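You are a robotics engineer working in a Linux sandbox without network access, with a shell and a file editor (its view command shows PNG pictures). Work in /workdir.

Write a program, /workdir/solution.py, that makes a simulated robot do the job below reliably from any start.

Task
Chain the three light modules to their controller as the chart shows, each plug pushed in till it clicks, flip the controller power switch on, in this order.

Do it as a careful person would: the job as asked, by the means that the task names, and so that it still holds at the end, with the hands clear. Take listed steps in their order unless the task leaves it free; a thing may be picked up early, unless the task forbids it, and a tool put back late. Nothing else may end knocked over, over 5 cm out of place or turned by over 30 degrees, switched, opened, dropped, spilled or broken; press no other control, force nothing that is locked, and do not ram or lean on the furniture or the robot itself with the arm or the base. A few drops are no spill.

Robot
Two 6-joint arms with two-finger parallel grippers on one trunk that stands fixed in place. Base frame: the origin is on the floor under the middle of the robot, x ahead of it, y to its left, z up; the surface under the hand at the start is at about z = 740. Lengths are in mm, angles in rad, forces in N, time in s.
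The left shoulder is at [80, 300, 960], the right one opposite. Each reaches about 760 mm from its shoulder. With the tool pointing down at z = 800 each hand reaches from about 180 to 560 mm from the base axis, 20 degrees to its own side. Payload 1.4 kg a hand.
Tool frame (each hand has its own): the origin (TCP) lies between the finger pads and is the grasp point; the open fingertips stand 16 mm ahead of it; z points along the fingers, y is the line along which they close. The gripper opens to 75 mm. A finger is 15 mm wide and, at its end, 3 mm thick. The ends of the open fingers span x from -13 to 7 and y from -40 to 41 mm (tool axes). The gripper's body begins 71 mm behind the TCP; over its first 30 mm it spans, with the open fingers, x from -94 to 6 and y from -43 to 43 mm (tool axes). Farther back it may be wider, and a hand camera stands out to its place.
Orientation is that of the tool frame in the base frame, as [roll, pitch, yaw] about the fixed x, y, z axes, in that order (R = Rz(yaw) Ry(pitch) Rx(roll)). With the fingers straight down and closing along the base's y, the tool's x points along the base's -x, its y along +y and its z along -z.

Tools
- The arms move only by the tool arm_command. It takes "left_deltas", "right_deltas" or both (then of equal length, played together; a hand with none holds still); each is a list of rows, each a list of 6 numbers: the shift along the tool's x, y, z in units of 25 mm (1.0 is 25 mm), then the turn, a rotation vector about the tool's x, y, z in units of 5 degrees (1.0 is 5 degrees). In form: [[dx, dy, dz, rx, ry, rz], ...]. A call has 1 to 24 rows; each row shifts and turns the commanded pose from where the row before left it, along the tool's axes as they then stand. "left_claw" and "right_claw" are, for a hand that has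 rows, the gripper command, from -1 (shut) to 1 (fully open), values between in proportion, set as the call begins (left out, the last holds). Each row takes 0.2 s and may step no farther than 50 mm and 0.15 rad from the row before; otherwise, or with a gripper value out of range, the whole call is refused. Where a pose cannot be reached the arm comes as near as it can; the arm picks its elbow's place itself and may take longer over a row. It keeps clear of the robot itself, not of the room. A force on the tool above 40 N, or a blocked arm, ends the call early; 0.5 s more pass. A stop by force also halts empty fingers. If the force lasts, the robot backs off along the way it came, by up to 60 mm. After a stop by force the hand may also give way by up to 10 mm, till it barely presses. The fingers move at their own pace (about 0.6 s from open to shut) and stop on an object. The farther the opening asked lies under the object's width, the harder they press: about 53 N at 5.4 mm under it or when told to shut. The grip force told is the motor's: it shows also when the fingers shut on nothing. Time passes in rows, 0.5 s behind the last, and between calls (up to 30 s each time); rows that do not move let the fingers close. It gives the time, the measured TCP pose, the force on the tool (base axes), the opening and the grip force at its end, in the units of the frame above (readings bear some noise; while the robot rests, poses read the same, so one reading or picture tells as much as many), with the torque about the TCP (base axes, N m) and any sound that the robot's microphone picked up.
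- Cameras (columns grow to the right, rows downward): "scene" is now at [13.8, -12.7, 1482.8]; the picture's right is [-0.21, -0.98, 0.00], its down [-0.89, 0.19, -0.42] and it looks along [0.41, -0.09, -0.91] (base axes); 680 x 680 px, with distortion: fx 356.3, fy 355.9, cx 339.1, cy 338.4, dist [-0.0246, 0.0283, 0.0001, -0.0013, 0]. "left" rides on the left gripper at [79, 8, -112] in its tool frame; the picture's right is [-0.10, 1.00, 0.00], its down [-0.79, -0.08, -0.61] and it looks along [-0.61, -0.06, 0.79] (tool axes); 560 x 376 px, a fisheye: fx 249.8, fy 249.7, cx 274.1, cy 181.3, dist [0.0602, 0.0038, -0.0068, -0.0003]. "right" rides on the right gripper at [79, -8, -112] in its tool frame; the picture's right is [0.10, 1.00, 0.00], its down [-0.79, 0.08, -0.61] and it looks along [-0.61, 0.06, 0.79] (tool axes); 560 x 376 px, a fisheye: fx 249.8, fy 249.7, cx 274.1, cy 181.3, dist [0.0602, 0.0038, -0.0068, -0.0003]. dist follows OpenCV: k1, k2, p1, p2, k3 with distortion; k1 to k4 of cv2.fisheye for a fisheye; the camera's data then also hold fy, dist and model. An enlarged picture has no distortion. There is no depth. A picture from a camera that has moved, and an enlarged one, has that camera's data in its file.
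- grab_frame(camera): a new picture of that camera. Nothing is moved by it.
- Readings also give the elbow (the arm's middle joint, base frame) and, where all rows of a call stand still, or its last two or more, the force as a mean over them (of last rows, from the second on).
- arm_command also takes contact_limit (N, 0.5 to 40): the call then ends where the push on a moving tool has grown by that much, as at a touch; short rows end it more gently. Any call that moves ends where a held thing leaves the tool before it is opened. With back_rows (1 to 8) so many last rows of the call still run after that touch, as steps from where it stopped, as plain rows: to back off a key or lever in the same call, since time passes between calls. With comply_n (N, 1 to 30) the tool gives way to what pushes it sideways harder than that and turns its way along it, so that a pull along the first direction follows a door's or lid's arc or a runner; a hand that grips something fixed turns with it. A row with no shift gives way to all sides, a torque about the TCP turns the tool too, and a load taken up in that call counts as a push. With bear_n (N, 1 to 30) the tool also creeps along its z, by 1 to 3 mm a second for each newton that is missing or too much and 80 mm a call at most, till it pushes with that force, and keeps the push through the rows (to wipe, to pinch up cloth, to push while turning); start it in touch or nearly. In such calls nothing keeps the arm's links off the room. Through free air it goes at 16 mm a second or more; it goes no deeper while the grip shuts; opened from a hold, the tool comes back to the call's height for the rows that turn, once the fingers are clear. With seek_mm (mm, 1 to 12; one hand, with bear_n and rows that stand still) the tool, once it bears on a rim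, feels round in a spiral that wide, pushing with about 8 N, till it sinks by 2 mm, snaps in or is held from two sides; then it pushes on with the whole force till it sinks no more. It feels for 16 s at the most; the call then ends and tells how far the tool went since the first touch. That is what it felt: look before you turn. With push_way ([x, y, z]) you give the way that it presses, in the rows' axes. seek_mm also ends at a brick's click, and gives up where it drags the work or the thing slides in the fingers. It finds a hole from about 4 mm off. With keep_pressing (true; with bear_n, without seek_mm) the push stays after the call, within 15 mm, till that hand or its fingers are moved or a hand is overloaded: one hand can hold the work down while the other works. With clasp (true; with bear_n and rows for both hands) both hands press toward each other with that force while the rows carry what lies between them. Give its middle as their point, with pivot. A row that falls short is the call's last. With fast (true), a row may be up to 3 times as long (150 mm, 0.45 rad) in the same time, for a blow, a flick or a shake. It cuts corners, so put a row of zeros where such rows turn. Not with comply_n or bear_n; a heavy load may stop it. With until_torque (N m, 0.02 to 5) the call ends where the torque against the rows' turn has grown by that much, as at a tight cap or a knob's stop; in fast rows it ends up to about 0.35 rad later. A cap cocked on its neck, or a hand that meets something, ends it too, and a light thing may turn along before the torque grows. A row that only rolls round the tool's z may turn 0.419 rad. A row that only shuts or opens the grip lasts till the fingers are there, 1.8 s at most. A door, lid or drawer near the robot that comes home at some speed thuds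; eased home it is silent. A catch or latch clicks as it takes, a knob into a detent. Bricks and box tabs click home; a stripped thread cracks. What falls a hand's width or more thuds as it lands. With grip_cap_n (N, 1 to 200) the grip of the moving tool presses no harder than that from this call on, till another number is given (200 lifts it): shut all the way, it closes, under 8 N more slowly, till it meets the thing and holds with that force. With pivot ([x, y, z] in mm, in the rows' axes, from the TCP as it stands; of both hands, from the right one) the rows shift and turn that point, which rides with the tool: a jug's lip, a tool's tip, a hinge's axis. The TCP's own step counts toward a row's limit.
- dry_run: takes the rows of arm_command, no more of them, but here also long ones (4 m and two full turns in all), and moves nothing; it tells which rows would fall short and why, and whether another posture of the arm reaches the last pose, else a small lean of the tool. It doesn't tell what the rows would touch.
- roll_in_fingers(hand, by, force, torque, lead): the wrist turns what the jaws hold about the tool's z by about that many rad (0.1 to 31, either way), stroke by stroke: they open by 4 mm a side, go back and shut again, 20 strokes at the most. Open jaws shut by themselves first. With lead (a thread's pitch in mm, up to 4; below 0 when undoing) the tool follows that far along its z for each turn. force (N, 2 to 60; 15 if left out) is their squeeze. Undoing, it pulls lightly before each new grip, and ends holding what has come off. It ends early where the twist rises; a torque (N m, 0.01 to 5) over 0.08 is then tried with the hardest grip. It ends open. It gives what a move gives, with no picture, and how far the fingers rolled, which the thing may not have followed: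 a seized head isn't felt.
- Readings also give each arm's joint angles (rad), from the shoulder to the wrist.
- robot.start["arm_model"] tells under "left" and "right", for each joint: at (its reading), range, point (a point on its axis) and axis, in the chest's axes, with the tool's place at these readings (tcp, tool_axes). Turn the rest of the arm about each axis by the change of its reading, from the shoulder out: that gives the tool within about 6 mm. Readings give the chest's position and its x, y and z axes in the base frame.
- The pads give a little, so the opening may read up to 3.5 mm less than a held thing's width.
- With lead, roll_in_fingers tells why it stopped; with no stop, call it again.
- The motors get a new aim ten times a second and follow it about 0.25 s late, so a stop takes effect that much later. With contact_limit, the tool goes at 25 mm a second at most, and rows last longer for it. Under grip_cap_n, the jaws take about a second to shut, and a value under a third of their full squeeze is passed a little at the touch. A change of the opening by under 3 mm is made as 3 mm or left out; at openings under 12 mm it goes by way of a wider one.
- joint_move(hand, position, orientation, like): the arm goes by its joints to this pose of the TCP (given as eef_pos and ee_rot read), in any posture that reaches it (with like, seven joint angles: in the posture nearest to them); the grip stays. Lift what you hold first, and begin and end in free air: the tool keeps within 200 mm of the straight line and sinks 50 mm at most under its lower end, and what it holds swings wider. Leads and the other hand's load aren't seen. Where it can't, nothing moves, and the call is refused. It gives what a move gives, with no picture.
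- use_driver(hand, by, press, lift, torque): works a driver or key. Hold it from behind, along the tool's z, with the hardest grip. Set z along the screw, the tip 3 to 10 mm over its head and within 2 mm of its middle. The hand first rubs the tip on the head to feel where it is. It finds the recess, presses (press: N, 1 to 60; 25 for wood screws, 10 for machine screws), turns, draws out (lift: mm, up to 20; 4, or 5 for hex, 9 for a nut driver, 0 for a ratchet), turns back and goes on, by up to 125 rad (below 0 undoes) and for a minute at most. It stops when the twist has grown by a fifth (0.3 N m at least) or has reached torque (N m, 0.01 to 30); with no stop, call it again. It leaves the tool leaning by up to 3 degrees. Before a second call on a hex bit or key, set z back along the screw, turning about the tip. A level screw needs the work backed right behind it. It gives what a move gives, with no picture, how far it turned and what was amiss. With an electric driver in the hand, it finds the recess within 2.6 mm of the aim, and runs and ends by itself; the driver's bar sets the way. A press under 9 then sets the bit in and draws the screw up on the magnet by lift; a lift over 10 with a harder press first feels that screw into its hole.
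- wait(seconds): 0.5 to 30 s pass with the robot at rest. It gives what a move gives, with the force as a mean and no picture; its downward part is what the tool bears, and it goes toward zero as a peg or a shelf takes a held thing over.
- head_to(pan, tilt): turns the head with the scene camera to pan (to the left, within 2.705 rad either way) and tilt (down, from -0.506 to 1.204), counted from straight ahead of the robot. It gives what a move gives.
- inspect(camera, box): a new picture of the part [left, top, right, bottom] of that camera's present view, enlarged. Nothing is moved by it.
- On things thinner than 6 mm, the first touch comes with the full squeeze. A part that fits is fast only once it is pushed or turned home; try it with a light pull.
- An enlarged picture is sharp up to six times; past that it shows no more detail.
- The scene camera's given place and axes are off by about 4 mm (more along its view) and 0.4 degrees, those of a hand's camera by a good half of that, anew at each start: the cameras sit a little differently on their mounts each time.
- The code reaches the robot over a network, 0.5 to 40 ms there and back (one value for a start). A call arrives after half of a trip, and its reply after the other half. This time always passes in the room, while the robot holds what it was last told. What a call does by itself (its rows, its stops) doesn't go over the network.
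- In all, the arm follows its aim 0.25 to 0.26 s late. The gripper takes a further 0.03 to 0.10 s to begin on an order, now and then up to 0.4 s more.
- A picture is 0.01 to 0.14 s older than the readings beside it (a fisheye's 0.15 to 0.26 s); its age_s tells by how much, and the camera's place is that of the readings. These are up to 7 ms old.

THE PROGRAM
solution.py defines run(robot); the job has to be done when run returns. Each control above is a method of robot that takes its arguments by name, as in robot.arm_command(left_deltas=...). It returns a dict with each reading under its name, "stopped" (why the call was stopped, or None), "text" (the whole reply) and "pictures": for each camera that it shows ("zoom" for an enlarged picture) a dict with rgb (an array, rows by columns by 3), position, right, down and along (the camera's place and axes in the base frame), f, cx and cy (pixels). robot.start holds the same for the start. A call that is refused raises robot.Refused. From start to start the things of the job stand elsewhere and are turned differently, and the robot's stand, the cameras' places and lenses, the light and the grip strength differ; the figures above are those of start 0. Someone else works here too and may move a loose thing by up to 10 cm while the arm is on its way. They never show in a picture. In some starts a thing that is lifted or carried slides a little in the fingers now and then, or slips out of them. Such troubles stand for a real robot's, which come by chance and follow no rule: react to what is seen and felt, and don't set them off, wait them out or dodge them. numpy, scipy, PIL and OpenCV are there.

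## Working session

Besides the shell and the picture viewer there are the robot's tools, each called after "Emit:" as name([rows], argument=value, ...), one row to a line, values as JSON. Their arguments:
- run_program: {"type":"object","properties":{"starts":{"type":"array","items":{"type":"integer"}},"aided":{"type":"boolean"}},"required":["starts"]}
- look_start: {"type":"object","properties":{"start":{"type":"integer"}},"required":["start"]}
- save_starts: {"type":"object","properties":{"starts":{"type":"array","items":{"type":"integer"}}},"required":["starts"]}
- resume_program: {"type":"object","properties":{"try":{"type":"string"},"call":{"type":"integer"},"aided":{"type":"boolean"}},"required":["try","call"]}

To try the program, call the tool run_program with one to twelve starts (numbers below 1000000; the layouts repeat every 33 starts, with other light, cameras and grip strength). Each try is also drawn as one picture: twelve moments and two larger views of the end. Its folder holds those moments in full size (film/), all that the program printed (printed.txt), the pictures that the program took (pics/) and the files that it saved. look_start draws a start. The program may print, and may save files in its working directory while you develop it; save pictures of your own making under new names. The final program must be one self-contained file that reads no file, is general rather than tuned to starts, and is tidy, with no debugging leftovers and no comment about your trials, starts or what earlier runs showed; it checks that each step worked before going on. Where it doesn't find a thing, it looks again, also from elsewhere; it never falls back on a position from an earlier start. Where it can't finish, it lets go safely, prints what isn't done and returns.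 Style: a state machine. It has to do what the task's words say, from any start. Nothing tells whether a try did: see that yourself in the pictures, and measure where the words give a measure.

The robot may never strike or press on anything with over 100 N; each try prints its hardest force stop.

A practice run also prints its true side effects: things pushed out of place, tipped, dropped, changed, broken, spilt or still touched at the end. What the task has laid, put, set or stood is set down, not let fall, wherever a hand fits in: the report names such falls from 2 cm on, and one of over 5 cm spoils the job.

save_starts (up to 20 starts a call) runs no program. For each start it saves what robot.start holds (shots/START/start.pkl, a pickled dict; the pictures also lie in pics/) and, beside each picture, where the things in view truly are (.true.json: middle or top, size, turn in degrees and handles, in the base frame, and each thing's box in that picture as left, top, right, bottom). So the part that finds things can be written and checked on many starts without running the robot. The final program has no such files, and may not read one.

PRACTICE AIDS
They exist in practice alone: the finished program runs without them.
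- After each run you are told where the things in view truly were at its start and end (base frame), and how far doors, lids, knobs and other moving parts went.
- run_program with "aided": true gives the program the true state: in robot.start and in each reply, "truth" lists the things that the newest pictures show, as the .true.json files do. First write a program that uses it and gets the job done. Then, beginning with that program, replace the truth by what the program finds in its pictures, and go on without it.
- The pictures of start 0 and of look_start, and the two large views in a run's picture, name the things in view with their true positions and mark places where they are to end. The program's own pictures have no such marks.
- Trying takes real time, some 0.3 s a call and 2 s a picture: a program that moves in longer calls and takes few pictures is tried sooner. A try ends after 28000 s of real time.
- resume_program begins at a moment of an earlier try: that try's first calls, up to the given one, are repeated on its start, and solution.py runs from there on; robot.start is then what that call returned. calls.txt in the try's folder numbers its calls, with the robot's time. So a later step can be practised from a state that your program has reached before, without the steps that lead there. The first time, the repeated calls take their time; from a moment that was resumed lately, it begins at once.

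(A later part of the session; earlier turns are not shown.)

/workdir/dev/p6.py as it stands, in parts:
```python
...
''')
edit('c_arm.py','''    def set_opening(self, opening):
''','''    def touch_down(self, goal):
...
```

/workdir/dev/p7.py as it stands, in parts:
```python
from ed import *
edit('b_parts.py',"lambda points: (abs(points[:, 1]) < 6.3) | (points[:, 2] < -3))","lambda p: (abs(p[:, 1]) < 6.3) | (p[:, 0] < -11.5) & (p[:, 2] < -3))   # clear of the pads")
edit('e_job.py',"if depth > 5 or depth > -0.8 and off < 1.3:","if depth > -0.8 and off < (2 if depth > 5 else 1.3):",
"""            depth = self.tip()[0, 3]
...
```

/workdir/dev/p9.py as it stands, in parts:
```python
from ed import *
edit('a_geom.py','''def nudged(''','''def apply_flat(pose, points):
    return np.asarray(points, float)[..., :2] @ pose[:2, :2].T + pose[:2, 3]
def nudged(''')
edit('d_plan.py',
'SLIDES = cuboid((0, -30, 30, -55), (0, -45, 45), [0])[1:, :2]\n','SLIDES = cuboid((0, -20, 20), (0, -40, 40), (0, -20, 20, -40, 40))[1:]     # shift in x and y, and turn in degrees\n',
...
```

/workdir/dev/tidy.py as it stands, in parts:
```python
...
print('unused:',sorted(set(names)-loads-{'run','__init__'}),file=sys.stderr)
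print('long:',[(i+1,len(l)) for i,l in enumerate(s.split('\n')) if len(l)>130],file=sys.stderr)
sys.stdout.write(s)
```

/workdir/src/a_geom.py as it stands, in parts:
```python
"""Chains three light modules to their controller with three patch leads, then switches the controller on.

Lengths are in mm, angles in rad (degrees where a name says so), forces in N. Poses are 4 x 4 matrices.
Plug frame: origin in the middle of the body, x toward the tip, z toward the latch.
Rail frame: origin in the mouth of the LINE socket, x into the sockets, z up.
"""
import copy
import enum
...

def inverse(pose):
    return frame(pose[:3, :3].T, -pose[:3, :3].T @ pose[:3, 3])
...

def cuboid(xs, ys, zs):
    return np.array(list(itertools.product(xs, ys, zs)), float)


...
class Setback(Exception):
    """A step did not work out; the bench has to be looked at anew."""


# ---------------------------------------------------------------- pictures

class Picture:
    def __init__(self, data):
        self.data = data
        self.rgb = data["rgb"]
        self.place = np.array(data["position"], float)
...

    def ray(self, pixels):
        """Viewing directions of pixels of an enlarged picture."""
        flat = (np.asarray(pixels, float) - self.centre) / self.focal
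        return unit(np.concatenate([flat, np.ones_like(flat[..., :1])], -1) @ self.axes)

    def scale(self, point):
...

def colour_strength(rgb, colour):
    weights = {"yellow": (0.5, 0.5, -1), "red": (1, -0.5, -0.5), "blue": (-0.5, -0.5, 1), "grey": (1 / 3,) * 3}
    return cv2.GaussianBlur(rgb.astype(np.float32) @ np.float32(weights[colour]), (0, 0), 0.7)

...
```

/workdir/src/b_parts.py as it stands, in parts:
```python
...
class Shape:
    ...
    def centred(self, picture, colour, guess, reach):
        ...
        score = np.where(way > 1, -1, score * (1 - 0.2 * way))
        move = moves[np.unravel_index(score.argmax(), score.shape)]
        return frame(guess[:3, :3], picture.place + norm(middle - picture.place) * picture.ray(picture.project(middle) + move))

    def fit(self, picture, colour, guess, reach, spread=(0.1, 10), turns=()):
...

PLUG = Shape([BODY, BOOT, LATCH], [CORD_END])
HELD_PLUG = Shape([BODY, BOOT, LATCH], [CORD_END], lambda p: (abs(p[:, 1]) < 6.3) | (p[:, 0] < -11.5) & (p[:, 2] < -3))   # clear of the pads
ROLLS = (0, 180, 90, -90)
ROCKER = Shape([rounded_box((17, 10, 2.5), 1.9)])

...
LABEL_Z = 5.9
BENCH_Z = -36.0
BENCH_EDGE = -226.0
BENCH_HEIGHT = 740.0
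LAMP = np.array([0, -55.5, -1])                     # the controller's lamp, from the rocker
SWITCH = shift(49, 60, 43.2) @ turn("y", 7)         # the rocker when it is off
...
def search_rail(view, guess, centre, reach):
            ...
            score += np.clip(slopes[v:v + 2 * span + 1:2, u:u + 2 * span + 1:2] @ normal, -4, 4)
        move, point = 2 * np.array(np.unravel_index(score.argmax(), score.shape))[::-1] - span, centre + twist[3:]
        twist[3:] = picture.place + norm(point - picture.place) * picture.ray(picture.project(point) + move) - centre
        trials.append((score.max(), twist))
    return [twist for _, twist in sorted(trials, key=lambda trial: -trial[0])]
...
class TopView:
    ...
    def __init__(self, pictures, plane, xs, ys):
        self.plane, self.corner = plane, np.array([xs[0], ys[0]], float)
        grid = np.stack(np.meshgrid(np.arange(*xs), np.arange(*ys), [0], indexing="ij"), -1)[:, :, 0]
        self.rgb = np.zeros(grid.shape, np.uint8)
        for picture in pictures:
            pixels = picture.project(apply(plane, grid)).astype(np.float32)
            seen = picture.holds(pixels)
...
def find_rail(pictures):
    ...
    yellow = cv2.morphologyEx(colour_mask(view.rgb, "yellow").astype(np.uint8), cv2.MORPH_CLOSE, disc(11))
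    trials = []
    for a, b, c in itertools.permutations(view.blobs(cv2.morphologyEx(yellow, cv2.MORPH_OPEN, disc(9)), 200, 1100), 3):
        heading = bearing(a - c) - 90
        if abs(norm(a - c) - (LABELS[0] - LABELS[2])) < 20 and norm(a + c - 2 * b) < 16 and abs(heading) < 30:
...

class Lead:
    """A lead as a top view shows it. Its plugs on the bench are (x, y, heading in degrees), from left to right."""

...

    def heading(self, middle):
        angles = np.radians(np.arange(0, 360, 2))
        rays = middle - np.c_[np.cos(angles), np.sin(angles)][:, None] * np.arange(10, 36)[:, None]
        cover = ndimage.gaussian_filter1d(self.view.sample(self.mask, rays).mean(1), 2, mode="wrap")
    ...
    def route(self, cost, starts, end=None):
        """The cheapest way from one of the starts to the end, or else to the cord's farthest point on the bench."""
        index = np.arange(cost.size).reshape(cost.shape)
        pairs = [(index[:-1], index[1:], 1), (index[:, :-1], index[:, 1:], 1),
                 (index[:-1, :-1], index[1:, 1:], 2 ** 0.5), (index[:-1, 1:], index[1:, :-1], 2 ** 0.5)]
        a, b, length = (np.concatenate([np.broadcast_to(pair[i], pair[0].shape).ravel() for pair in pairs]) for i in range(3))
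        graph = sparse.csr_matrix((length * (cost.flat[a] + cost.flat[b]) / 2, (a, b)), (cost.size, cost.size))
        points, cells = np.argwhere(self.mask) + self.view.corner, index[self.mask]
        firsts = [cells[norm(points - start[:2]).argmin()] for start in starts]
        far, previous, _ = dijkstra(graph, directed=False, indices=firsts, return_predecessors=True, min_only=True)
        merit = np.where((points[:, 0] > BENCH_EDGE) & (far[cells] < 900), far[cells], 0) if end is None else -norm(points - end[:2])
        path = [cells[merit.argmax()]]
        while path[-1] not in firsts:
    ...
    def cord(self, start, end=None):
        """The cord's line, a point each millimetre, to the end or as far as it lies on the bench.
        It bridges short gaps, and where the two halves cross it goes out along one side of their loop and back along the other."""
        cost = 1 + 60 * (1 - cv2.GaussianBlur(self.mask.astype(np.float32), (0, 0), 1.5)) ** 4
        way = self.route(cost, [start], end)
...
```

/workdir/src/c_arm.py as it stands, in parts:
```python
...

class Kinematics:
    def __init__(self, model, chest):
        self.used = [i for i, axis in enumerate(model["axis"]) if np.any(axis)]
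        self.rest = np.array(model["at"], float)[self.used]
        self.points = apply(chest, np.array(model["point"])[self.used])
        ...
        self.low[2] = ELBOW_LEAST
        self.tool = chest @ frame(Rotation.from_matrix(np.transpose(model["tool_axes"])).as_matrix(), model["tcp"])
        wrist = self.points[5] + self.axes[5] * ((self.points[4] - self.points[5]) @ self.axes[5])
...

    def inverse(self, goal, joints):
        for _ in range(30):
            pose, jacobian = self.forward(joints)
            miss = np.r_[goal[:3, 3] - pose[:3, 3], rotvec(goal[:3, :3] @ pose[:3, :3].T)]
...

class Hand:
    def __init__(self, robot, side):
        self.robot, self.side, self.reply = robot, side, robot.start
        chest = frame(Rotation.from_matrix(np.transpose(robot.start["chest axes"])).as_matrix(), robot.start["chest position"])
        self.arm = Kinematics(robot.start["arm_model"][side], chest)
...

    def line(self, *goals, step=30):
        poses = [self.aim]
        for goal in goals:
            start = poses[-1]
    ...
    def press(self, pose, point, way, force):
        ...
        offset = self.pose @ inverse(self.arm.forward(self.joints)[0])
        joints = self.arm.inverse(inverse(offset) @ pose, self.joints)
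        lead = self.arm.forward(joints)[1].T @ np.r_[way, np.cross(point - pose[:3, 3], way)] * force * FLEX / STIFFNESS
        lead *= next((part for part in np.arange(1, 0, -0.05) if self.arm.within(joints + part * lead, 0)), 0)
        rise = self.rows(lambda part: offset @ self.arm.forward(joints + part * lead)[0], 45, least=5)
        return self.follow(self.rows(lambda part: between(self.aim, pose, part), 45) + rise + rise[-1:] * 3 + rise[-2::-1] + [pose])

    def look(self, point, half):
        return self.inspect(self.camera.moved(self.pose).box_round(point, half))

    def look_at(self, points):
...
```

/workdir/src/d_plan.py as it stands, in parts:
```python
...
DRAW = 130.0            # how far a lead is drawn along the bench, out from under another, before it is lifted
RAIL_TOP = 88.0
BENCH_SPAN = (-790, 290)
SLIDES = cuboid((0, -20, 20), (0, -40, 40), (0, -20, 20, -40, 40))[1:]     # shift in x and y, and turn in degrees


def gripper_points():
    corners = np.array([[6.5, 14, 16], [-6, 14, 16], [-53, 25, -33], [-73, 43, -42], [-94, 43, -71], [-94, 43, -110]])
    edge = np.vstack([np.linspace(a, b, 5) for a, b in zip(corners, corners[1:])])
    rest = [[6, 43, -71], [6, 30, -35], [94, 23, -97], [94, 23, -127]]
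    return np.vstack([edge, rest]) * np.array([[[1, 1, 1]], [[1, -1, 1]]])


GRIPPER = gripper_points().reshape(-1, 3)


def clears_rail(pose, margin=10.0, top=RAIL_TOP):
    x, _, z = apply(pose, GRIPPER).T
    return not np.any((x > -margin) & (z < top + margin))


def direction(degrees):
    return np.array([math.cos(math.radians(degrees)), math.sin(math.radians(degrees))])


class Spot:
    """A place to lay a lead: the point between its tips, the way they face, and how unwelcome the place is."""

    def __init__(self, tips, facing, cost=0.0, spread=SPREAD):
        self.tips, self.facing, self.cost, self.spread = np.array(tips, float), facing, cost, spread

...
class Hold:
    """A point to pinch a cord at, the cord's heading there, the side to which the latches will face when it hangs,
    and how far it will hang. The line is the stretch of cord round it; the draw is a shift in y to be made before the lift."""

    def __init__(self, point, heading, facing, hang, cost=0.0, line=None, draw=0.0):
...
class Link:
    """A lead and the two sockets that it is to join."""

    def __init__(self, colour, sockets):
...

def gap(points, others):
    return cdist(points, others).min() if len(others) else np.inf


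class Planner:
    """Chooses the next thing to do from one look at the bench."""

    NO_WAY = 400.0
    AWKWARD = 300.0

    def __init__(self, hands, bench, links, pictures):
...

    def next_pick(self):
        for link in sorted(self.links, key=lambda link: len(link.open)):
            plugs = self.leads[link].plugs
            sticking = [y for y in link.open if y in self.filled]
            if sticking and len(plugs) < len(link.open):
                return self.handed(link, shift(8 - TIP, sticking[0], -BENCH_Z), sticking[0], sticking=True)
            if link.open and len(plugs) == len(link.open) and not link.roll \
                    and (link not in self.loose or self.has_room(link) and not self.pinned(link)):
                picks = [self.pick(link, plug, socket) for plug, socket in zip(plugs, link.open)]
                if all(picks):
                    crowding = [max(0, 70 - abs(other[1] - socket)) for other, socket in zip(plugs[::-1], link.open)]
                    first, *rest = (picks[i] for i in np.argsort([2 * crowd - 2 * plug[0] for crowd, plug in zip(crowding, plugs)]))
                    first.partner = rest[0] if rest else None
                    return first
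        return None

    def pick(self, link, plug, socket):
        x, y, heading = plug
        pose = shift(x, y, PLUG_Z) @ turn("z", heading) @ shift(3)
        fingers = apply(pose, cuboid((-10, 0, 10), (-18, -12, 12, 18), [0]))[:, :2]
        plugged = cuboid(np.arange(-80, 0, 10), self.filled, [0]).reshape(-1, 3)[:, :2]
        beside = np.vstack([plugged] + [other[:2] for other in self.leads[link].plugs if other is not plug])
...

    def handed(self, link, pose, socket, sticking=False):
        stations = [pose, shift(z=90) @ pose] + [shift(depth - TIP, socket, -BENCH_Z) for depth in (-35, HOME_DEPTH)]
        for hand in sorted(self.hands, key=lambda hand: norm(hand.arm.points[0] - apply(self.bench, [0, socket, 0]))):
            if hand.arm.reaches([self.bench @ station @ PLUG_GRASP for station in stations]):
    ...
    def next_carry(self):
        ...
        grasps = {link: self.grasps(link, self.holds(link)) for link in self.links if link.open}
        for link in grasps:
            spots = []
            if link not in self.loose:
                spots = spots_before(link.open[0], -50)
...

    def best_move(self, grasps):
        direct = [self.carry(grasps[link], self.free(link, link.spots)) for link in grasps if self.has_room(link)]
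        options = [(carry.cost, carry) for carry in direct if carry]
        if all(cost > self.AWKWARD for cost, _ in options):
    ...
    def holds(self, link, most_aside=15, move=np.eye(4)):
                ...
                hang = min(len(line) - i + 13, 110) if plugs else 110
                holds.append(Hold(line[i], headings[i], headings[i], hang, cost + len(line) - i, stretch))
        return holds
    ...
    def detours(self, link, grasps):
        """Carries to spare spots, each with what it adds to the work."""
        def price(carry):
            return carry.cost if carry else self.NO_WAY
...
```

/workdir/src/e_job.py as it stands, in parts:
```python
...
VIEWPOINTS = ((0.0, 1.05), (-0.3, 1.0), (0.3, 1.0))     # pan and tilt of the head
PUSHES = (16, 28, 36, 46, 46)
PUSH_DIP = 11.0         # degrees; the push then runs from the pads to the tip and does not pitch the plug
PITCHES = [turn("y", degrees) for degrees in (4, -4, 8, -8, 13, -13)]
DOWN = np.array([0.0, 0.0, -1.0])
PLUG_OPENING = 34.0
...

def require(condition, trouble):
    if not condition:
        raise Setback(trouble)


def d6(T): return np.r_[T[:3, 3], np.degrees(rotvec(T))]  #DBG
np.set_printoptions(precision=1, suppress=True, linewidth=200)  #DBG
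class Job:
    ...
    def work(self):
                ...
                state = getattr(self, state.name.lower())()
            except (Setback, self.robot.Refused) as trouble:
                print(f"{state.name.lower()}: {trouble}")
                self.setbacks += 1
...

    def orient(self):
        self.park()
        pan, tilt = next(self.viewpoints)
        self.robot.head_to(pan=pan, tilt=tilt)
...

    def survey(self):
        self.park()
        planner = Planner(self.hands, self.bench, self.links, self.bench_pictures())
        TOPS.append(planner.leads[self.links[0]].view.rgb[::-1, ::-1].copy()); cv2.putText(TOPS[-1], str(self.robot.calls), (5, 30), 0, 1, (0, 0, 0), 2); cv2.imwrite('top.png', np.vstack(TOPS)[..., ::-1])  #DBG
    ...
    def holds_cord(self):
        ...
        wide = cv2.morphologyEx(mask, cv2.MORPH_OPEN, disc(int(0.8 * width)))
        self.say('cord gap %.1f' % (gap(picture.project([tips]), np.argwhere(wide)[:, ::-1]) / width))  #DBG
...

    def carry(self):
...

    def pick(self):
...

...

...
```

View /workdir/v/m.png

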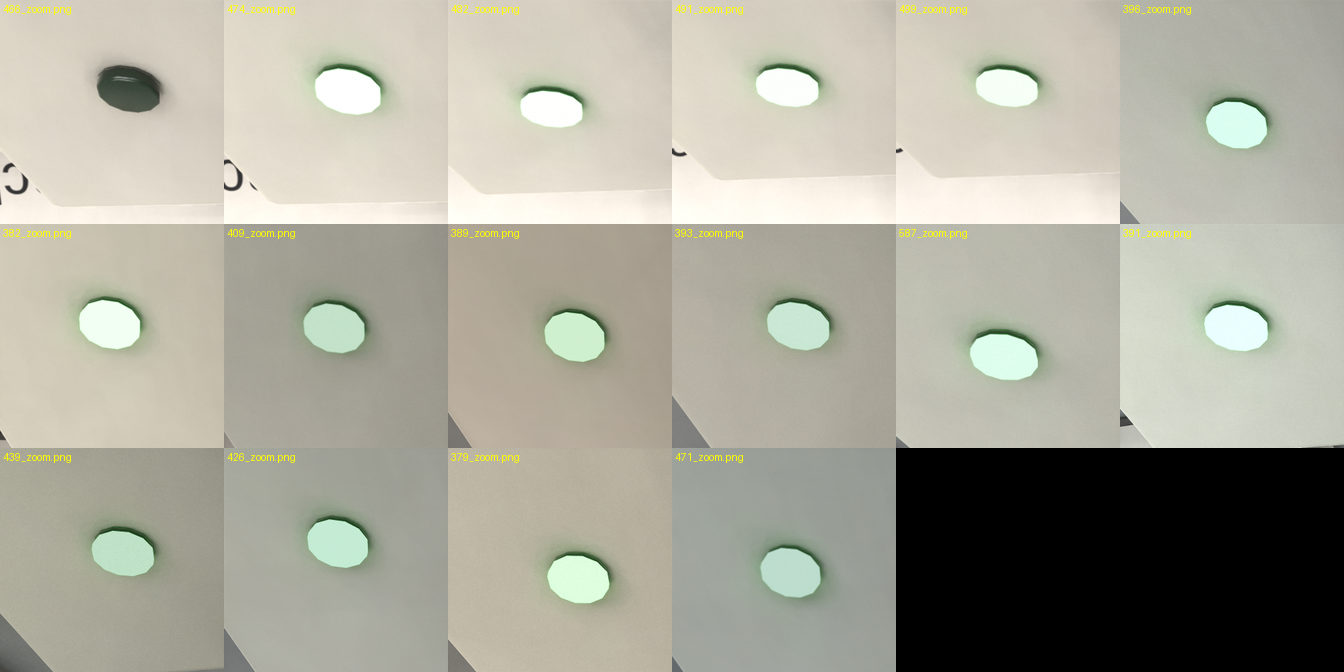

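```bash
cd /workdir/dev && python3 - <<'E'
exec(open('lib.py').read())
j=state('040_start238',248,'RECOVER'); print(j.hand.reply['text'][800:])
E
python3 pic.py 040_start238 3 0.6 242 245 248; grep -h "stopped" ../runs/040_start*/printed.txt | sed 's/.*| #[0-9]* //' | sed 's/row [0-9]*//; s/left\|right//' | cut -c1-75 | sort | uniq -c
```

```text
 far: 3
stopped in row 9 (right hand): the arm was blocked; the commanded pose is now the measured one
      1 op14.9 stopped in  ( hand): the arm was blocked; the heard: snap
      3 op15.0 stopped in  ( hand): the arm was blocked (ha 
      1 op15.0 stopped in  ( hand): the arm was blocked; th 
      4 op15.0 stopped in  ( hand): the arm was blocked; th heard: snap
      1 op15.0 stopped in  ( hand): the arm was blocked; the heard: snap
      1 op15.0 stopped in  ( hand): the force on the tool pas heard: snap
      1 op15.1 stopped in  ( hand): the arm was blocked; th 
      3 op15.1 stopped in  ( hand): the arm was blocked; th heard: snap
      1 op15.1 stopped in  ( hand): the arm was blocked; the 
      2 op15.1 stopped in  ( hand): the arm was blocked; the heard: snap
      1 op15.1 stopped in  ( hand): the force on the tool pa heard: snap
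      1 op15.1 stopped in  ( hand): the force on the tool pas heard: snap
      3 op15.2 stopped in  ( hand): the arm was blocked; th 
      4 op15.2 stopped in  ( hand): the arm was blocked; th heard: snap
      2 op15.2 stopped in  ( hand): the arm was blocked; the heard: snap
```

View /workdir/v/m.png

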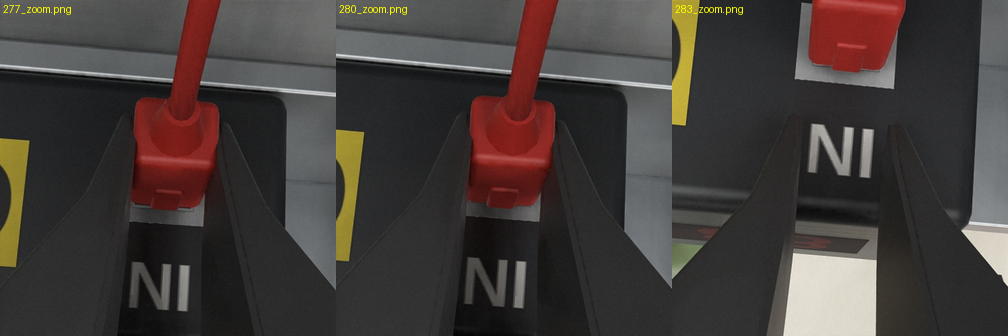

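```bash
cd /workdir && grep -h "^   cord \[" runs/03[1-9]*/printed.txt runs/040*/printed.txt | sed 's/.*\] \([01]\.[0-9]*\) down.*/\1/' | sort -n | head -12 | tr '\n' ' '; echo; grep -h "^   plug \[" runs/03[139]*/printed.txt runs/040*/printed.txt | sed 's/.*\] //' | awk '{m=$1; for(i=2;i<=4;i++) if($i>m) m=$i; print m}' | sort -n | head -12 | tr '\n' ' '; echo; ./mk final 2>/dev/null; awk 'length>130{print NR": "$0}' solution.py
```

```text
0.66 0.68 0.72 0.73 0.73 0.73 0.74 0.74 0.75 0.76 0.76 0.76 
0.60 0.88 0.91 0.91 0.92 0.94 0.94 0.94 0.94 0.94 0.94 0.94 
1386 solution.py
319: HELD_PLUG = Shape([BODY, BOOT, LATCH], [CORD_END], lambda p: (abs(p[:, 1]) < 6.3) | (p[:, 0] < -11.5) & (p[:, 2] < -3))   # clear of the pads
477:         merit = np.where((points[:, 0] > BENCH_EDGE) & (far[cells] < 900), far[cells], 0) if end is None else -norm(points - end[:2])
485:         It bridges short gaps, and where the two halves cross it goes out along one side of their loop and back along the other."""
714:         return self.follow(self.rows(lambda part: between(self.aim, pose, part), 45) + rise + rise[-1:] * 3 + rise[-2::-1] + [pose])
946:                     first, *rest = (picks[i] for i in np.argsort([2 * crowd - 2 * plug[0] for crowd, plug in zip(crowding, plugs)]))
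1170:         """At the bench's edge the hand tilts, so that the outer finger closes above the edge; too much, and it passes over the cord."""
1288:         seated = [rail @ shift(HOME_DEPTH - TIP, other) for link in self.links for other in link.sockets if other not in link.open]
```

```bash
cd /workdir && awk 'length>120 && length<=130{print NR": "$0}' solution.py
```

```text
146:             cv2.fillConvexPoly(mask, cv2.convexHull(np.clip(self.project(solid), -2e4, 2e4).round().astype(np.int32)), 1)
300:         score = cv2.matchTemplate(np.pad(colour_mask(picture.rgb, colour).astype(np.float32), pad), template, cv2.TM_CCORR)
305:         return frame(guess[:3, :3], picture.place + norm(middle - picture.place) * picture.ray(picture.project(middle) + move))
380:     """Twists about the centre, across the view by up to reach, that lay the rail's edges on the picture; the best first."""
407:         best = max([best] + [fit_edges(views, guess, centre, spread, reaches, twist) for twist in twists], key=lambda fit: fit[1])
444:             trials.append(fit_rail(pictures, shift(*middle) @ turn("z", heading) @ shift(y=-LABELS[1]), middle, (0.002, 2)))
472:         a, b, length = (np.concatenate([np.broadcast_to(pair[i], pair[0].shape).ravel() for pair in pairs]) for i in range(3))
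491:             way = np.vstack([out, self.route(cost, out[-1:], max(start, end, key=lambda plug: norm(plug[:2] - out[0])))])
503:     thin = np.array([cv2.morphologyEx(colour_strength(picture.rgb, colour), cv2.MORPH_TOPHAT, disc(11)) for colour in COLOURS])
535:     score = view.sample(cv2.GaussianBlur(mask.astype(np.float32), (0, 0), 2) + 0.25 * hidden, line + moves[:, None]).mean(1)
600:         return np.array([base, lift, elbow, pitch - lift - elbow, math.asin(axes[1, 2]), math.atan2(axes[1, 0], axes[1, 1])])
616:         chest = frame(Rotation.from_matrix(np.transpose(robot.start["chest axes"])).as_matrix(), robot.start["chest position"])
683:             return self.arm.forward(start + (joints - start) * (1 - np.cos(np.pi * part)) / 2 + ARCH * np.sin(np.pi * part))[0]
726: # ---------------------------------------------------------------- planning, in the bench frame (the rail frame at bench level)
780:     and how far it will hang. The line is the stretch of cord round it; the draw is a shift in y to be made before the lift."""
796:     return [spot for spot in spots if BENCH_SPAN[0] < spot.whole()[:, 1].min() and spot.whole()[:, 1].max() < BENCH_SPAN[1]]
824:         return self.hand.arm.reaches([self.grasp, shift(z=70) @ self.grasp]) and clears_rail(inverse(self.bench) @ self.grasp)
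894:         self.filled = [y for link in links for y in link.sockets if sits_in(pictures, link.colour, bench @ shift(0, y, -BENCH_Z))]
909:         parts = [part for other in among if other is not link for part in (self.leads[other].points, self.lines[other][::3])]
925:         """Whether a lead that lies on it has to go first. Of two that are hooked into each other, the one that is covered
982:         return self.best_move(uppermost) or self.best_move({link: grasps[link] for link in self.loose if self.pinned(link)})
988:             options += [option for link in grasps for way in (self.detours, self.slides) for option in way(link, grasps[link])]
1002:             fingers = apply(shift(*line[i]) @ turn("z", headings[i]), cuboid((-8, 0, 8), (-15, -7, 0, 7, 15), [0]))[:, :2]
1004:             if room < 4 or overhang > 20 or gap(line[[i]], plugs) < 42 or not lead.shows(self.lines[link][i - 8:i + 9]).all():
1008:                 holds.append(Hold(line[i], headings[i], headings[i] + inward, HANG + aside, cost + 1.5 * aside, stretch, draw))
1042:                 blocked = set() if expected and second else {other for other in rest if gap(other.zone, spot.whole()) < 35}
1044:                 yield first.cost + price(second) - saved / 2 + 100 * len(blocked) + (0 if useful else self.NO_WAY), first
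1047:         """Slides after which the lead is easier to carry, each with what it adds to the work; as a last resort, any safe one.
1200:         return 0.2 < hand.reading("opening") < 6 and gap(picture.project([tips]), np.argwhere(wide)[:, ::-1]) < 3 * width
1277:         """Finds the plug in the fingers and its socket in the same pictures. A socket that the tip has entered is sought
1349:         lean = next((lean for lean in (20, 28, 36) if hand.arm.reaches([fingertip(height, 0, lean) for height in (0, 100)])), 44)
```

```bash
cd /workdir && cp -r src src_bak40 && cd dev && timeout 300 python3 o12.py 0 2 4 9 13 16 32 | sed 's/ T[0-9]*$//' > /tmp/before.txt; python3 - <<'E'
from ed import *
edit('a_geom.py',
'''class Picture:
    def __init__''','''class Picture:
    """A camera's picture with the camera's place and lens."""

    def __init__''',
'''            cv2.fillConvexPoly(mask, cv2.convexHull(np.clip(self.project(solid), -2e4, 2e4).round().astype(np.int32)), 1)
''','''            pixels = np.clip(self.project(solid), -2e4, 2e4).round().astype(np.int32)
            cv2.fillConvexPoly(mask, cv2.convexHull(pixels), 1)
''',
'''    def ray(self, pixels):
        """Viewing directions of pixels of an enlarged picture."""
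        flat = (np.asarray(pixels, float) - self.centre) / self.focal
        return unit(np.concatenate([flat, np.ones_like(flat[..., :1])], -1) @ self.axes)
''','''    def displaced(self, point, move):
        """The point moved by so many pixels of an enlarged picture, at the same distance from the camera."""
        flat = (self.project(point) + move - self.centre) / self.focal
        return self.place + norm(point - self.place) * unit(np.r_[flat, 1] @ self.axes)
''',
'''def cuboid(xs, ys, zs):
''','''def cuboid(xs, ys, zs):
    """All the points with these coordinates."""
''',
'''def inverse(pose):''','''def axes_frame(axes, origin):
    """The pose with these x, y and z axes, which may have been rounded."""
    return frame(Rotation.from_matrix(np.transpose(axes)).as_matrix(), origin)


def inverse(pose):''',
'''def cuboid(''','''def direction(degrees):
    return np.array([math.cos(math.radians(degrees)), math.sin(math.radians(degrees))])


def gap(points, others):
    return cdist(points, others).min() if len(others) else np.inf


def cuboid(''',
'''    """A step did not work out; the bench has to be looked at anew."""
''','''    """A step did not work out; the bench has to be looked at anew."""


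def require(condition, trouble):
    if not condition:
        raise Setback(trouble)
''',
'''def colour_strength(rgb, colour):
''','''def colour_strength(rgb, colour):
    """An image that is bright where the colour is."""
''',
'''"""Chains three light modules to their controller with three patch leads, then switches the controller on.

''','''"""Chains three light modules to their controller with three patch leads, then switches the controller on.

The head's camera finds the rail, the chart and the leads. A lead is lifted by the middle of its cord and laid
before its sockets. Each of its plugs is then steered in with the hand's camera and pushed till it clicks.
The class Job at the end is the state machine.

''')
edit('b_parts.py',
'''        score = cv2.matchTemplate(np.pad(colour_mask(picture.rgb, colour).astype(np.float32), pad), template, cv2.TM_CCORR)
''','''        mask = np.pad(colour_mask(picture.rgb, colour).astype(np.float32), pad)
        score = cv2.matchTemplate(mask, template, cv2.TM_CCORR)
''',
'''        move = moves[np.unravel_index(score.argmax(), score.shape)]
        return frame(guess[:3, :3], picture.place + norm(middle - picture.place) * picture.ray(picture.project(middle) + move))
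''','''        return frame(guess[:3, :3], picture.displaced(middle, moves[np.unravel_index(score.argmax(), score.shape)]))
''',
'''PLUG = Shape([BODY, BOOT, LATCH], [CORD_END])
HELD_PLUG = Shape([BODY, BOOT, LATCH], [CORD_END], lambda p: (abs(p[:, 1]) < 6.3) | (p[:, 0] < -11.5) & (p[:, 2] < -3))   # clear of the pads
ROLLS = (0, 180, 90, -90)
''','''def clear_of_pads(points):
    x, y, z = points.T
    return (abs(y) < 6.3) | ((x < -11.5) & (z < -3))


PLUG = Shape([BODY, BOOT, LATCH], [CORD_END])
HELD_PLUG = Shape([BODY, BOOT, LATCH], [CORD_END], clear_of_pads)
ROLLS = (0, 180, 90, -90)       # in degrees: the ways in which a plug can lie
''',
'''    """Twists about the centre, across the view by up to reach, that lay the rail's edges on the picture; the best first."""''',
'''    """Twists about the centre, by up to reach across the view, that lay the rail on the picture; the best first."""''',
'''        move, point = 2 * np.array(np.unravel_index(score.argmax(), score.shape))[::-1] - span, centre + twist[3:]
        twist[3:] = picture.place + norm(point - picture.place) * picture.ray(picture.project(point) + move) - centre
''','''        move = 2 * np.array(np.unravel_index(score.argmax(), score.shape))[::-1] - span
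        twist[3:] = picture.displaced(centre + twist[3:], move) - centre
''',
'''        best = max([best] + [fit_edges(views, guess, centre, spread, reaches, twist) for twist in twists], key=lambda fit: fit[1])
''','''        fits = [fit_edges(views, guess, centre, spread, reaches, twist) for twist in twists]
        best = max([best] + fits, key=lambda fit: fit[1])
''',
'''    trials = []
    for a, b, c in itertools.permutations(view.blobs(cv2.morphologyEx(yellow, cv2.MORPH_OPEN, disc(9)), 200, 1100), 3):
''','''    labels, trials = view.blobs(cv2.morphologyEx(yellow, cv2.MORPH_OPEN, disc(9)), 200, 1100), []
    for a, b, c in itertools.permutations(labels, 3):
''',
'''            trials.append(fit_rail(pictures, shift(*middle) @ turn("z", heading) @ shift(y=-LABELS[1]), middle, (0.002, 2)))
''','''            guess = shift(*middle) @ turn("z", heading) @ shift(y=-LABELS[1])
            trials.append(fit_rail(pictures, guess, middle, (0.002, 2)))
''',
'''        index = np.arange(cost.size).reshape(cost.shape)
        pairs = [(index[:-1], index[1:], 1), (index[:, :-1], index[:, 1:], 1),
                 (index[:-1, :-1], index[1:, 1:], 2 ** 0.5), (index[:-1, 1:], index[1:, :-1], 2 ** 0.5)]
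        a, b, length = (np.concatenate([np.broadcast_to(pair[i], pair[0].shape).ravel() for pair in pairs]) for i in range(3))
        graph = sparse.csr_matrix((length * (cost.flat[a] + cost.flat[b]) / 2, (a, b)), (cost.size, cost.size))
        points, cells = np.argwhere(self.mask) + self.view.corner, index[self.mask]
''','''        points, cells = np.argwhere(self.mask) + self.view.corner, np.flatnonzero(self.mask)
''',
'''        far, previous, _ = dijkstra(graph, directed=False, indices=firsts, return_predecessors=True, min_only=True)
        merit = np.where((points[:, 0] > BENCH_EDGE) & (far[cells] < 900), far[cells], 0) if end is None else -norm(points - end[:2])
''','''        far, previous, _ = dijkstra(grid(cost), directed=False, indices=firsts, return_predecessors=True, min_only=True)
        if end is None:
            merit = np.where((points[:, 0] > BENCH_EDGE) & (far[cells] < 900), far[cells], 0)
        else:
            merit = -norm(points - end[:2])
''',
'''class Lead:
''','''def grid(cost):
    """The graph that joins each cell of an image of costs to its neighbours."""
    index = np.arange(cost.size).reshape(cost.shape)
    pairs = [(index[:-1], index[1:], 1), (index[:, :-1], index[:, 1:], 1),
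             (index[:-1, :-1], index[1:, 1:], 2 ** 0.5), (index[:-1, 1:], index[1:, :-1], 2 ** 0.5)]
    a, b, length = (np.concatenate(part, axis=None) for part in zip(*(np.broadcast_arrays(*pair) for pair in pairs)))
    return sparse.csr_matrix((length * (cost.flat[a] + cost.flat[b]) / 2, (a, b)), (cost.size, cost.size))


class Lead:
''',
'''        """The cord's line, a point each millimetre, to the end or as far as it lies on the bench.
        It bridges short gaps, and where the two halves cross it goes out along one side of their loop and back along the other."""
''','''        """The cord's line, a point each millimetre, to the end or as far as it lies on the bench. It bridges short
        gaps, and where the two halves cross it goes out along one side of their loop and back along the other."""
''',
'''            way = np.vstack([out, self.route(cost, out[-1:], max(start, end, key=lambda plug: norm(plug[:2] - out[0])))])
''','''            other = max(start, end, key=lambda plug: norm(plug[:2] - out[0]))
            way = np.vstack([out, self.route(cost, out[-1:], other)])
''',
'''    thin = np.array([cv2.morphologyEx(colour_strength(picture.rgb, colour), cv2.MORPH_TOPHAT, disc(11)) for colour in COLOURS])
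''','''    strengths = [colour_strength(picture.rgb, colour) for colour in COLOURS]
    thin = np.array([cv2.morphologyEx(strength, cv2.MORPH_TOPHAT, disc(11)) for strength in strengths])
''',
'''    score = view.sample(cv2.GaussianBlur(mask.astype(np.float32), (0, 0), 2) + 0.25 * hidden, line + moves[:, None]).mean(1)
''','''    likelihood = cv2.GaussianBlur(mask.astype(np.float32), (0, 0), 2) + 0.25 * hidden
    score = view.sample(likelihood, line + moves[:, None]).mean(1)
''',
'''        grid = np.stack(np.meshgrid(np.arange(*xs), np.arange(*ys), [0], indexing="ij"), -1)[:, :, 0]
        self.rgb = np.zeros(grid.shape, np.uint8)
''','''        places = np.stack(np.meshgrid(np.arange(*xs), np.arange(*ys), [0], indexing="ij"), -1)[:, :, 0]
        self.rgb = np.zeros(places.shape, np.uint8)
''','apply(plane, grid)','apply(plane, places)',
'        self.plane, self.corner = plane, np.array([xs[0], ys[0]], float)','        self.corner = np.array([xs[0], ys[0]], float)',
'''    def heading(self, middle):
''','''    def heading(self, middle):
        """A plug points away from the side on which its cord leaves."""
''',
'''BENCH_Z = -36.0
BENCH_EDGE = -226.0
BENCH_HEIGHT = 740.0
''','''BENCH_Z = -36.0                                     # the bench's top
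BENCH_EDGE = -226.0                                 # x of its front edge
BENCH_HEIGHT = 740.0                                # above the floor
''')
edit('c_arm.py',
'''class Kinematics:
''','''class Kinematics:
    """An arm's geometry, from the model that the robot gives."""

''',
'''chest @ frame(Rotation.from_matrix(np.transpose(model["tool_axes"])).as_matrix(), model["tcp"])''','''chest @ axes_frame(model["tool_axes"], model["tcp"])''',
'''        return np.array([base, lift, elbow, pitch - lift - elbow, math.asin(axes[1, 2]), math.atan2(axes[1, 0], axes[1, 1])])
''','''        yaw, roll = math.asin(axes[1, 2]), math.atan2(axes[1, 0], axes[1, 1])
        return np.array([base, lift, elbow, pitch - lift - elbow, yaw, roll])
''',
'''frame(Rotation.from_matrix(np.transpose(robot.start["chest axes"])).as_matrix(), robot.start["chest position"])''','''axes_frame(robot.start["chest axes"], robot.start["chest position"])''',
'''class Hand:
''','''class Hand:
    """An arm with its gripper and camera. The aim is the pose last commanded, which the soft joints trail."""

''',
'''            return self.arm.forward(start + (joints - start) * (1 - np.cos(np.pi * part)) / 2 + ARCH * np.sin(np.pi * part))[0]
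''','''            eased = (1 - np.cos(np.pi * part)) / 2
            return self.arm.forward(start + (joints - start) * eased + ARCH * np.sin(np.pi * part))[0]
''',
'''        lead = self.arm.forward(joints)[1].T @ np.r_[way, np.cross(point - pose[:3, 3], way)] * force * FLEX / STIFFNESS
        lead *= next((part for part in np.arange(1, 0, -0.05) if self.arm.within(joints + part * lead, 0)), 0)
        rise = self.rows(lambda part: offset @ self.arm.forward(joints + part * lead)[0], 45, least=5)
        return self.follow(self.rows(lambda part: between(self.aim, pose, part), 45) + rise + rise[-1:] * 3 + rise[-2::-1] + [pose])
''','''        wrench = force * np.r_[way, np.cross(point - pose[:3, 3], way)]
        bend = self.arm.forward(joints)[1].T @ wrench * FLEX / STIFFNESS
        bend *= next((part for part in np.arange(1, 0, -0.05) if self.arm.within(joints + part * bend, 0)), 0)
        arrive = self.rows(lambda part: between(self.aim, pose, part), 45)
        rise = self.rows(lambda part: offset @ self.arm.forward(joints + part * bend)[0], 45, least=5)
        self.follow(arrive + rise + rise[-1:] * 3 + rise[-2::-1] + [pose])
''',
'''    def inverse(self, goal, joints):
''','''    def inverse(self, goal, joints):
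        """The joint angles for a pose, sought from the given ones, or None."""
''',
'''        joints = self.arm.inverse(inverse(offset) @ pose, self.joints)
''','''        joints = self.arm.inverse(inverse(offset) @ pose, self.joints)
        require(joints is not None, "the arm cannot press there")
''',
'''    def line(self, *goals, step=30):
''','''    def line(self, *goals, step=30):
        """Goes straight from goal to goal."""
''',
'''    def look(self, point, half):
''','''    def look(self, point, half):
        """An enlarged picture from the hand's camera that shows so much on each side of a point."""
''')
edit('d_plan.py',
'''# ---------------------------------------------------------------- planning, in the bench frame (the rail frame at bench level)
''','''# ---------------------------------------------------------------- planning, in the rail frame lowered to the bench
''',
'''def direction(degrees):
    return np.array([math.cos(math.radians(degrees)), math.sin(math.radians(degrees))])


''','',
'''def gap(points, others):
    return cdist(points, others).min() if len(others) else np.inf


''','',
'''    """A point to pinch a cord at, the cord's heading there, the side to which the latches will face when it hangs,
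    and how far it will hang. The line is the stretch of cord round it; the draw is a shift in y to be made before the lift."""
''','''    """A point to pinch a cord at, the cord's heading there, the side to which the latches will face when it hangs,
    and how far it will hang. The line is the stretch of cord round it; the draw is a shift in y before the lift."""
''',
'''    return [spot for spot in spots if BENCH_SPAN[0] < spot.whole()[:, 1].min() and spot.whole()[:, 1].max() < BENCH_SPAN[1]]
''','''    return [spot for spot in spots if all(BENCH_SPAN[0] < y < BENCH_SPAN[1] for _, y in spot.whole())]
''',
'''        return self.hand.arm.reaches([self.grasp, shift(z=70) @ self.grasp]) and clears_rail(inverse(self.bench) @ self.grasp)
''','''        reached = self.hand.arm.reaches([self.grasp, shift(z=70) @ self.grasp])
        return reached and clears_rail(inverse(self.bench) @ self.grasp)
''',
'''        self.filled = [y for link in links for y in link.sockets if sits_in(pictures, link.colour, bench @ shift(0, y, -BENCH_Z))]
''','''        self.filled = [y for link in links for y in link.sockets
                       if sits_in(pictures, link.colour, bench @ shift(0, y, -BENCH_Z))]
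''',
'''        parts = [part for other in among if other is not link for part in (self.leads[other].points, self.lines[other][::3])]
''','''        parts = [np.vstack([self.leads[other].points, self.lines[other][::3]]) for other in among if other is not link]
''',
'''        """Whether a lead that lies on it has to go first. Of two that are hooked into each other, the one that is covered
        nearer to the bench's edge goes first, as it swings the other's plugs toward the rail."""
''','''        """Whether a lead that lies on it has to go first. Of two that are hooked into each other, the one that is
        covered nearer to the bench's edge goes first, as it swings the other's plugs toward the rail."""
''',
'''        return self.best_move(uppermost) or self.best_move({link: grasps[link] for link in self.loose if self.pinned(link)})
''','''        pinned = {link: grasps[link] for link in self.loose if link not in uppermost}
        return self.best_move(uppermost) or self.best_move(pinned)
''',
'''            options += [option for link in grasps for way in (self.detours, self.slides) for option in way(link, grasps[link])]
''','''            for link in grasps:
                options += [*self.detours(link, grasps[link]), *self.slides(link, grasps[link])]
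''',
'''            fingers = apply(shift(*line[i]) @ turn("z", headings[i]), cuboid((-8, 0, 8), (-15, -7, 0, 7, 15), [0]))[:, :2]
            room, overhang, aside = gap(fingers, others), max(0, BENCH_EDGE + 10 - line[i, 0]), abs(i - middle)
            if room < 4 or overhang > 20 or gap(line[[i]], plugs) < 42 or not lead.shows(self.lines[link][i - 8:i + 9]).all():
                continue
''','''            point, heading, aside = line[i], headings[i], abs(i - middle)
            room = gap(apply_flat(shift(*point) @ turn("z", heading), PINCH_FOOTPRINT), others)
            overhang, bare = max(0, BENCH_EDGE + 10 - point[0]), lead.shows(self.lines[link][i - 8:i + 9]).all()
            if room < 4 or overhang > 20 or gap([point], plugs) < 42 or not bare:
                continue
''',
'Hold(line[i], headings[i], headings[i] + inward,','Hold(point, heading, heading + inward,',
'Hold(line[i], headings[i], headings[i], hang,','Hold(point, heading, heading, hang,',
'''        fingers = apply(pose, cuboid((-10, 0, 10), (-18, -12, 12, 18), [0]))[:, :2]
''','''        fingers = apply_flat(pose, PICK_FOOTPRINT)
''',
'''RAIL_TOP = 88.0
BENCH_SPAN = (-790, 290)
''','''RAIL_TOP = 88.0
BENCH_SPAN = (-790, 290)
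PINCH_FOOTPRINT = cuboid((-8, 0, 8), (-15, -7, 0, 7, 15), [0])      # of the open fingers round a cord
PICK_FOOTPRINT = cuboid((-10, 0, 10), (-18, -12, 12, 18), [0])      # and round a plug
''',
'''                blocked = set() if expected and second else {other for other in rest if gap(other.zone, spot.whole()) < 35}
                useful = waiting - blocked or expected and second
                yield first.cost + price(second) - saved / 2 + 100 * len(blocked) + (0 if useful else self.NO_WAY), first
''','''                passing = expected and second
                blocked = set() if passing else {other for other in rest if gap(other.zone, spot.whole()) < 35}
                work = first.cost + price(second) - saved / 2 + 100 * len(blocked)
                yield work + (0 if passing or waiting - blocked else self.NO_WAY), first
''',
'''        """Slides after which the lead is easier to carry, each with what it adds to the work; as a last resort, any safe one.
        A lead that is hooked into another takes that along, so it is not pulled away from it or toward the edge."""
''','''        """Slides after which the lead is easier to carry, each with what it adds to the work; as a last resort, any
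        safe one. A lead that is hooked into another takes that along, so it is not pulled from it or to the edge."""
''',
'''        """Carries to spare spots, each with what it adds to the work."""
''','''        """Carries to spare spots, each with what it adds to the work. They are of use where they make room for
        another lead, or where this one can go on from there to its sockets."""
''',
'''def gripper_points():
''','''def gripper_points():
    """Points on the outside of the gripper and its camera, in the tool frame."""
''',
'''    return np.vstack([edge, rest]) * np.array([[[1, 1, 1]], [[1, -1, 1]]])


GRIPPER = gripper_points().reshape(-1, 3)


def clears_rail(pose, margin=10.0, top=RAIL_TOP):
    x, _, z = apply(pose, GRIPPER).T
    return not np.any((x > -margin) & (z < top + margin))
''','''    half = np.vstack([edge, rest])
    return np.vstack([half, half * [1, -1, 1]])


GRIPPER = gripper_points()


def clears_rail(pose, margin=10.0):
    x, _, z = apply(pose, GRIPPER).T
    return not np.any((x > -margin) & (z < RAIL_TOP + margin))
''',
'''    """A lead and the two sockets that it is to join."""
''','''    """A lead and the two sockets that it is to join. Its zone is the part of the bench that it will then cover."""
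''',
'''    NO_WAY = 400.0
    AWKWARD = 300.0
''','''    NO_WAY = 400.0      # the cost of a carry that cannot be made
    AWKWARD = 300.0     # the cost from which other ways are looked for
''',
'''    def handed(self, link, pose, socket, sticking=False):
''','''    def handed(self, link, pose, socket, sticking=False):
        """The pick for the nearer hand that reaches both the plug and the socket, or None."""
''',
'''    def pick(self, link, plug, socket):
''','''    def pick(self, link, plug, socket):
        """The pick of a plug that lies before its socket with room for the fingers, or None."""
''',
'''    def best_move(self, grasps):
''','''    def best_move(self, grasps):
        """The carry or slide, by one of these grasps of each lead, that leaves the least work; or None."""
''')
method('d_plan.py','next_pick','''
    def next_pick(self):
        """A lead that is half plugged in comes first. A loose one is begun only if both its plugs can be taken,
        with the plug that lies farther ahead and whose way the other does not cross."""
        for link in sorted(self.links, key=lambda link: len(link.open)):
            plugs = self.leads[link].plugs
            sticking = [y for y in link.open if y in self.filled]
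            if sticking and len(plugs) < len(link.open):
                return self.handed(link, shift(8 - TIP, sticking[0], -BENCH_Z), sticking[0], sticking=True)
            hindered = link in self.loose and (self.pinned(link) or not self.has_room(link))
            if not link.open or len(plugs) != len(link.open) or link.roll or hindered:
                continue
            picks = [self.pick(link, plug, socket) for plug, socket in zip(plugs, link.open)]
            if all(picks):
                crowding = [max(0, 70 - abs(other[1] - socket)) for other, socket in zip(plugs[::-1], link.open)]
                first, *rest = (picks[i] for i in np.argsort(crowding - np.array(plugs)[:, 0]))
                first.partner = rest[0] if rest else None
                return first
        return None
''')
edit('e_job.py',
'''def require(condition, trouble):
    if not condition:
        raise Setback(trouble)


''','',
'''            except (Setback, self.robot.Refused) as trouble:
''','''            except Exception as trouble:        # a setback, a refused call, or a picture that makes no sense
                if not isinstance(trouble, Setback): import traceback; print('CRASH', traceback.format_exc()[-900:])  #DBG
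''',
'''        """At the bench's edge the hand tilts, so that the outer finger closes above the edge; too much, and it passes over the cord."""
''','''        """Takes hold of a cord. At the bench's edge the hand tilts, so that the outer finger closes above the edge;
        after a miss it tries another tilt."""
''',
'''        self.say('cord gap %.1f' % (gap(picture.project([tips]), np.argwhere(wide)[:, ::-1]) / width))  #DBG
        return 0.2 < hand.reading("opening") < 6 and gap(picture.project([tips]), np.argwhere(wide)[:, ::-1]) < 3 * width
''','''        off = gap(picture.project([tips]), np.argwhere(wide)[:, ::-1])
        self.say('cord gap %.1f' % (off / width))  #DBG
        return 0.2 < hand.reading("opening") < 6 and off < 3 * width
''',
'''        """Finds the plug in the fingers and its socket in the same pictures. A socket that the tip has entered is sought
        in line with it, as the arm's readings stray when it pushes."""
''','''        """Finds the plug in the fingers and its socket in the same pictures. A socket that the tip has entered is
        sought in line with it, as the arm's readings stray when it pushes."""
''',
'''        seated = [rail @ shift(HOME_DEPTH - TIP, other) for link in self.links for other in link.sockets if other not in link.open]
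''','''        taken = [other for link in self.links for other in link.sockets if other not in link.open]
        seated = [rail @ shift(HOME_DEPTH - TIP, other) for other in taken]
''',
'''        lean = next((lean for lean in (20, 28, 36) if hand.arm.reaches([fingertip(height, 0, lean) for height in (0, 100)])), 44)
''','''        leans = [lean for lean in (20, 28, 36) if hand.arm.reaches([fingertip(0, 0, lean), fingertip(100, 0, lean)])]
        lean = min(leans, default=44)
''',
'(abs(miss) < (3, 4, 2.5))','(abs(miss) < (2, 4, 2.5))',
'''    def orient(self):
''','''    def orient(self):
        """Finds the rail and reads the chart, each time with the head turned another way."""
''',
'''    def survey(self):
''','''    def survey(self):
        """Looks at the leads and the sockets, and chooses what to do next."""
''',
'''    def carry(self):
''','''    def carry(self):
        """Takes the pinched lead to its new place and lays it down."""
''',
'''    def pick(self):
''','''    def pick(self):
        """Takes a plug and brings it before its socket, having seen that the lead's other one lies latch up too."""
''',
'''    def release(self):
''','''    def release(self):
        """Takes the strain off the plug and lets go of it."""
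''',
'''    def switch(self):
''','''    def switch(self):
        """Presses the rocker's front end with the shut fingers, harder each time, until the lamp is lit."""
''',
'''    def finish(self):
''','''    def finish(self):
        """Tells what is not done."""
''',
'''        self.held[1, 3] = hand.clicks = self.entries = 0
''','''        self.held[1, 3] = 0         # the fingers have centred it
        hand.clicks = self.entries = 0
''',
'''PUSHES = (16, 28, 36, 46, 46)
''','''PUSHES = (16, 28, 36, 46, 46)                           # the forces tried on a plug, one after the other
''',
'''PITCHES = [turn("y", degrees) for degrees in (4, -4, 8, -8, 13, -13)]
''','''PITCHES = [turn("y", degrees) for degrees in (4, -4, 8, -8, 13, -13)]       # how a plug may have turned in the fingers
''')
E
timeout 300 python3 o12.py 0 2 4 9 13 16 32 | sed 's/ T[0-9]*$//' > /tmp/after.txt; diff /tmp/before.txt /tmp/after.txt && echo same; cd ..; sed -i 's/len(l)>130/len(l)>120/' dev/tidy.py; ./mk final; awk 'length>120{print NR": "$0}' solution.py; grep -n "\.ray(\|\.plane\b" src/*.py
```

```text
same
1459 solution.pyunused: ['align', 'finish', 'orient', 'pinch', 'push', 'recover', 'release', 'survey', 'switch']
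long: []
```

```bash
cd /workdir && cat > dev/x41.py <<'E'
def experiment(job):
    import random
    s = job.robot.start; rnd = random.Random(str(s['left_eef_pos']) + str(s['right_eef_pos']))
    n_c, n_p, cnt = rnd.choice([1, 2, 3]), rnd.choice([1, 2, 3, 4]), {'c': 0, 'p': 0}
    carry0, align0 = Job.carry, Job.align
    def carry(self):
        c = self.plan
        if len(c.transit) > 1:
            cnt['c'] += 1
            if cnt['c'] == n_c:
                k = rnd.choice([0, 2, 4]); print('DROP cord', k)
                self.hand.line(*c.lift, *c.transit[:k + 1], step=15); self.hand.set_opening(12); self.hand.set_opening(0)
                c.lift = [c.transit[k]]; c.transit = c.transit[k:]
        return carry0(self)
    def align(self):
        if self.entries == 0:
            cnt['p'] += 1
            if cnt['p'] == n_p: print('DROP plug'); self.hand.set_opening(24); self.hand.set_opening(0)
        return align0(self)
    Job.carry, Job.align = carry, align
    job.work()
E
./mk exp dev/x41.py
```

```text
1559 solution.py
```

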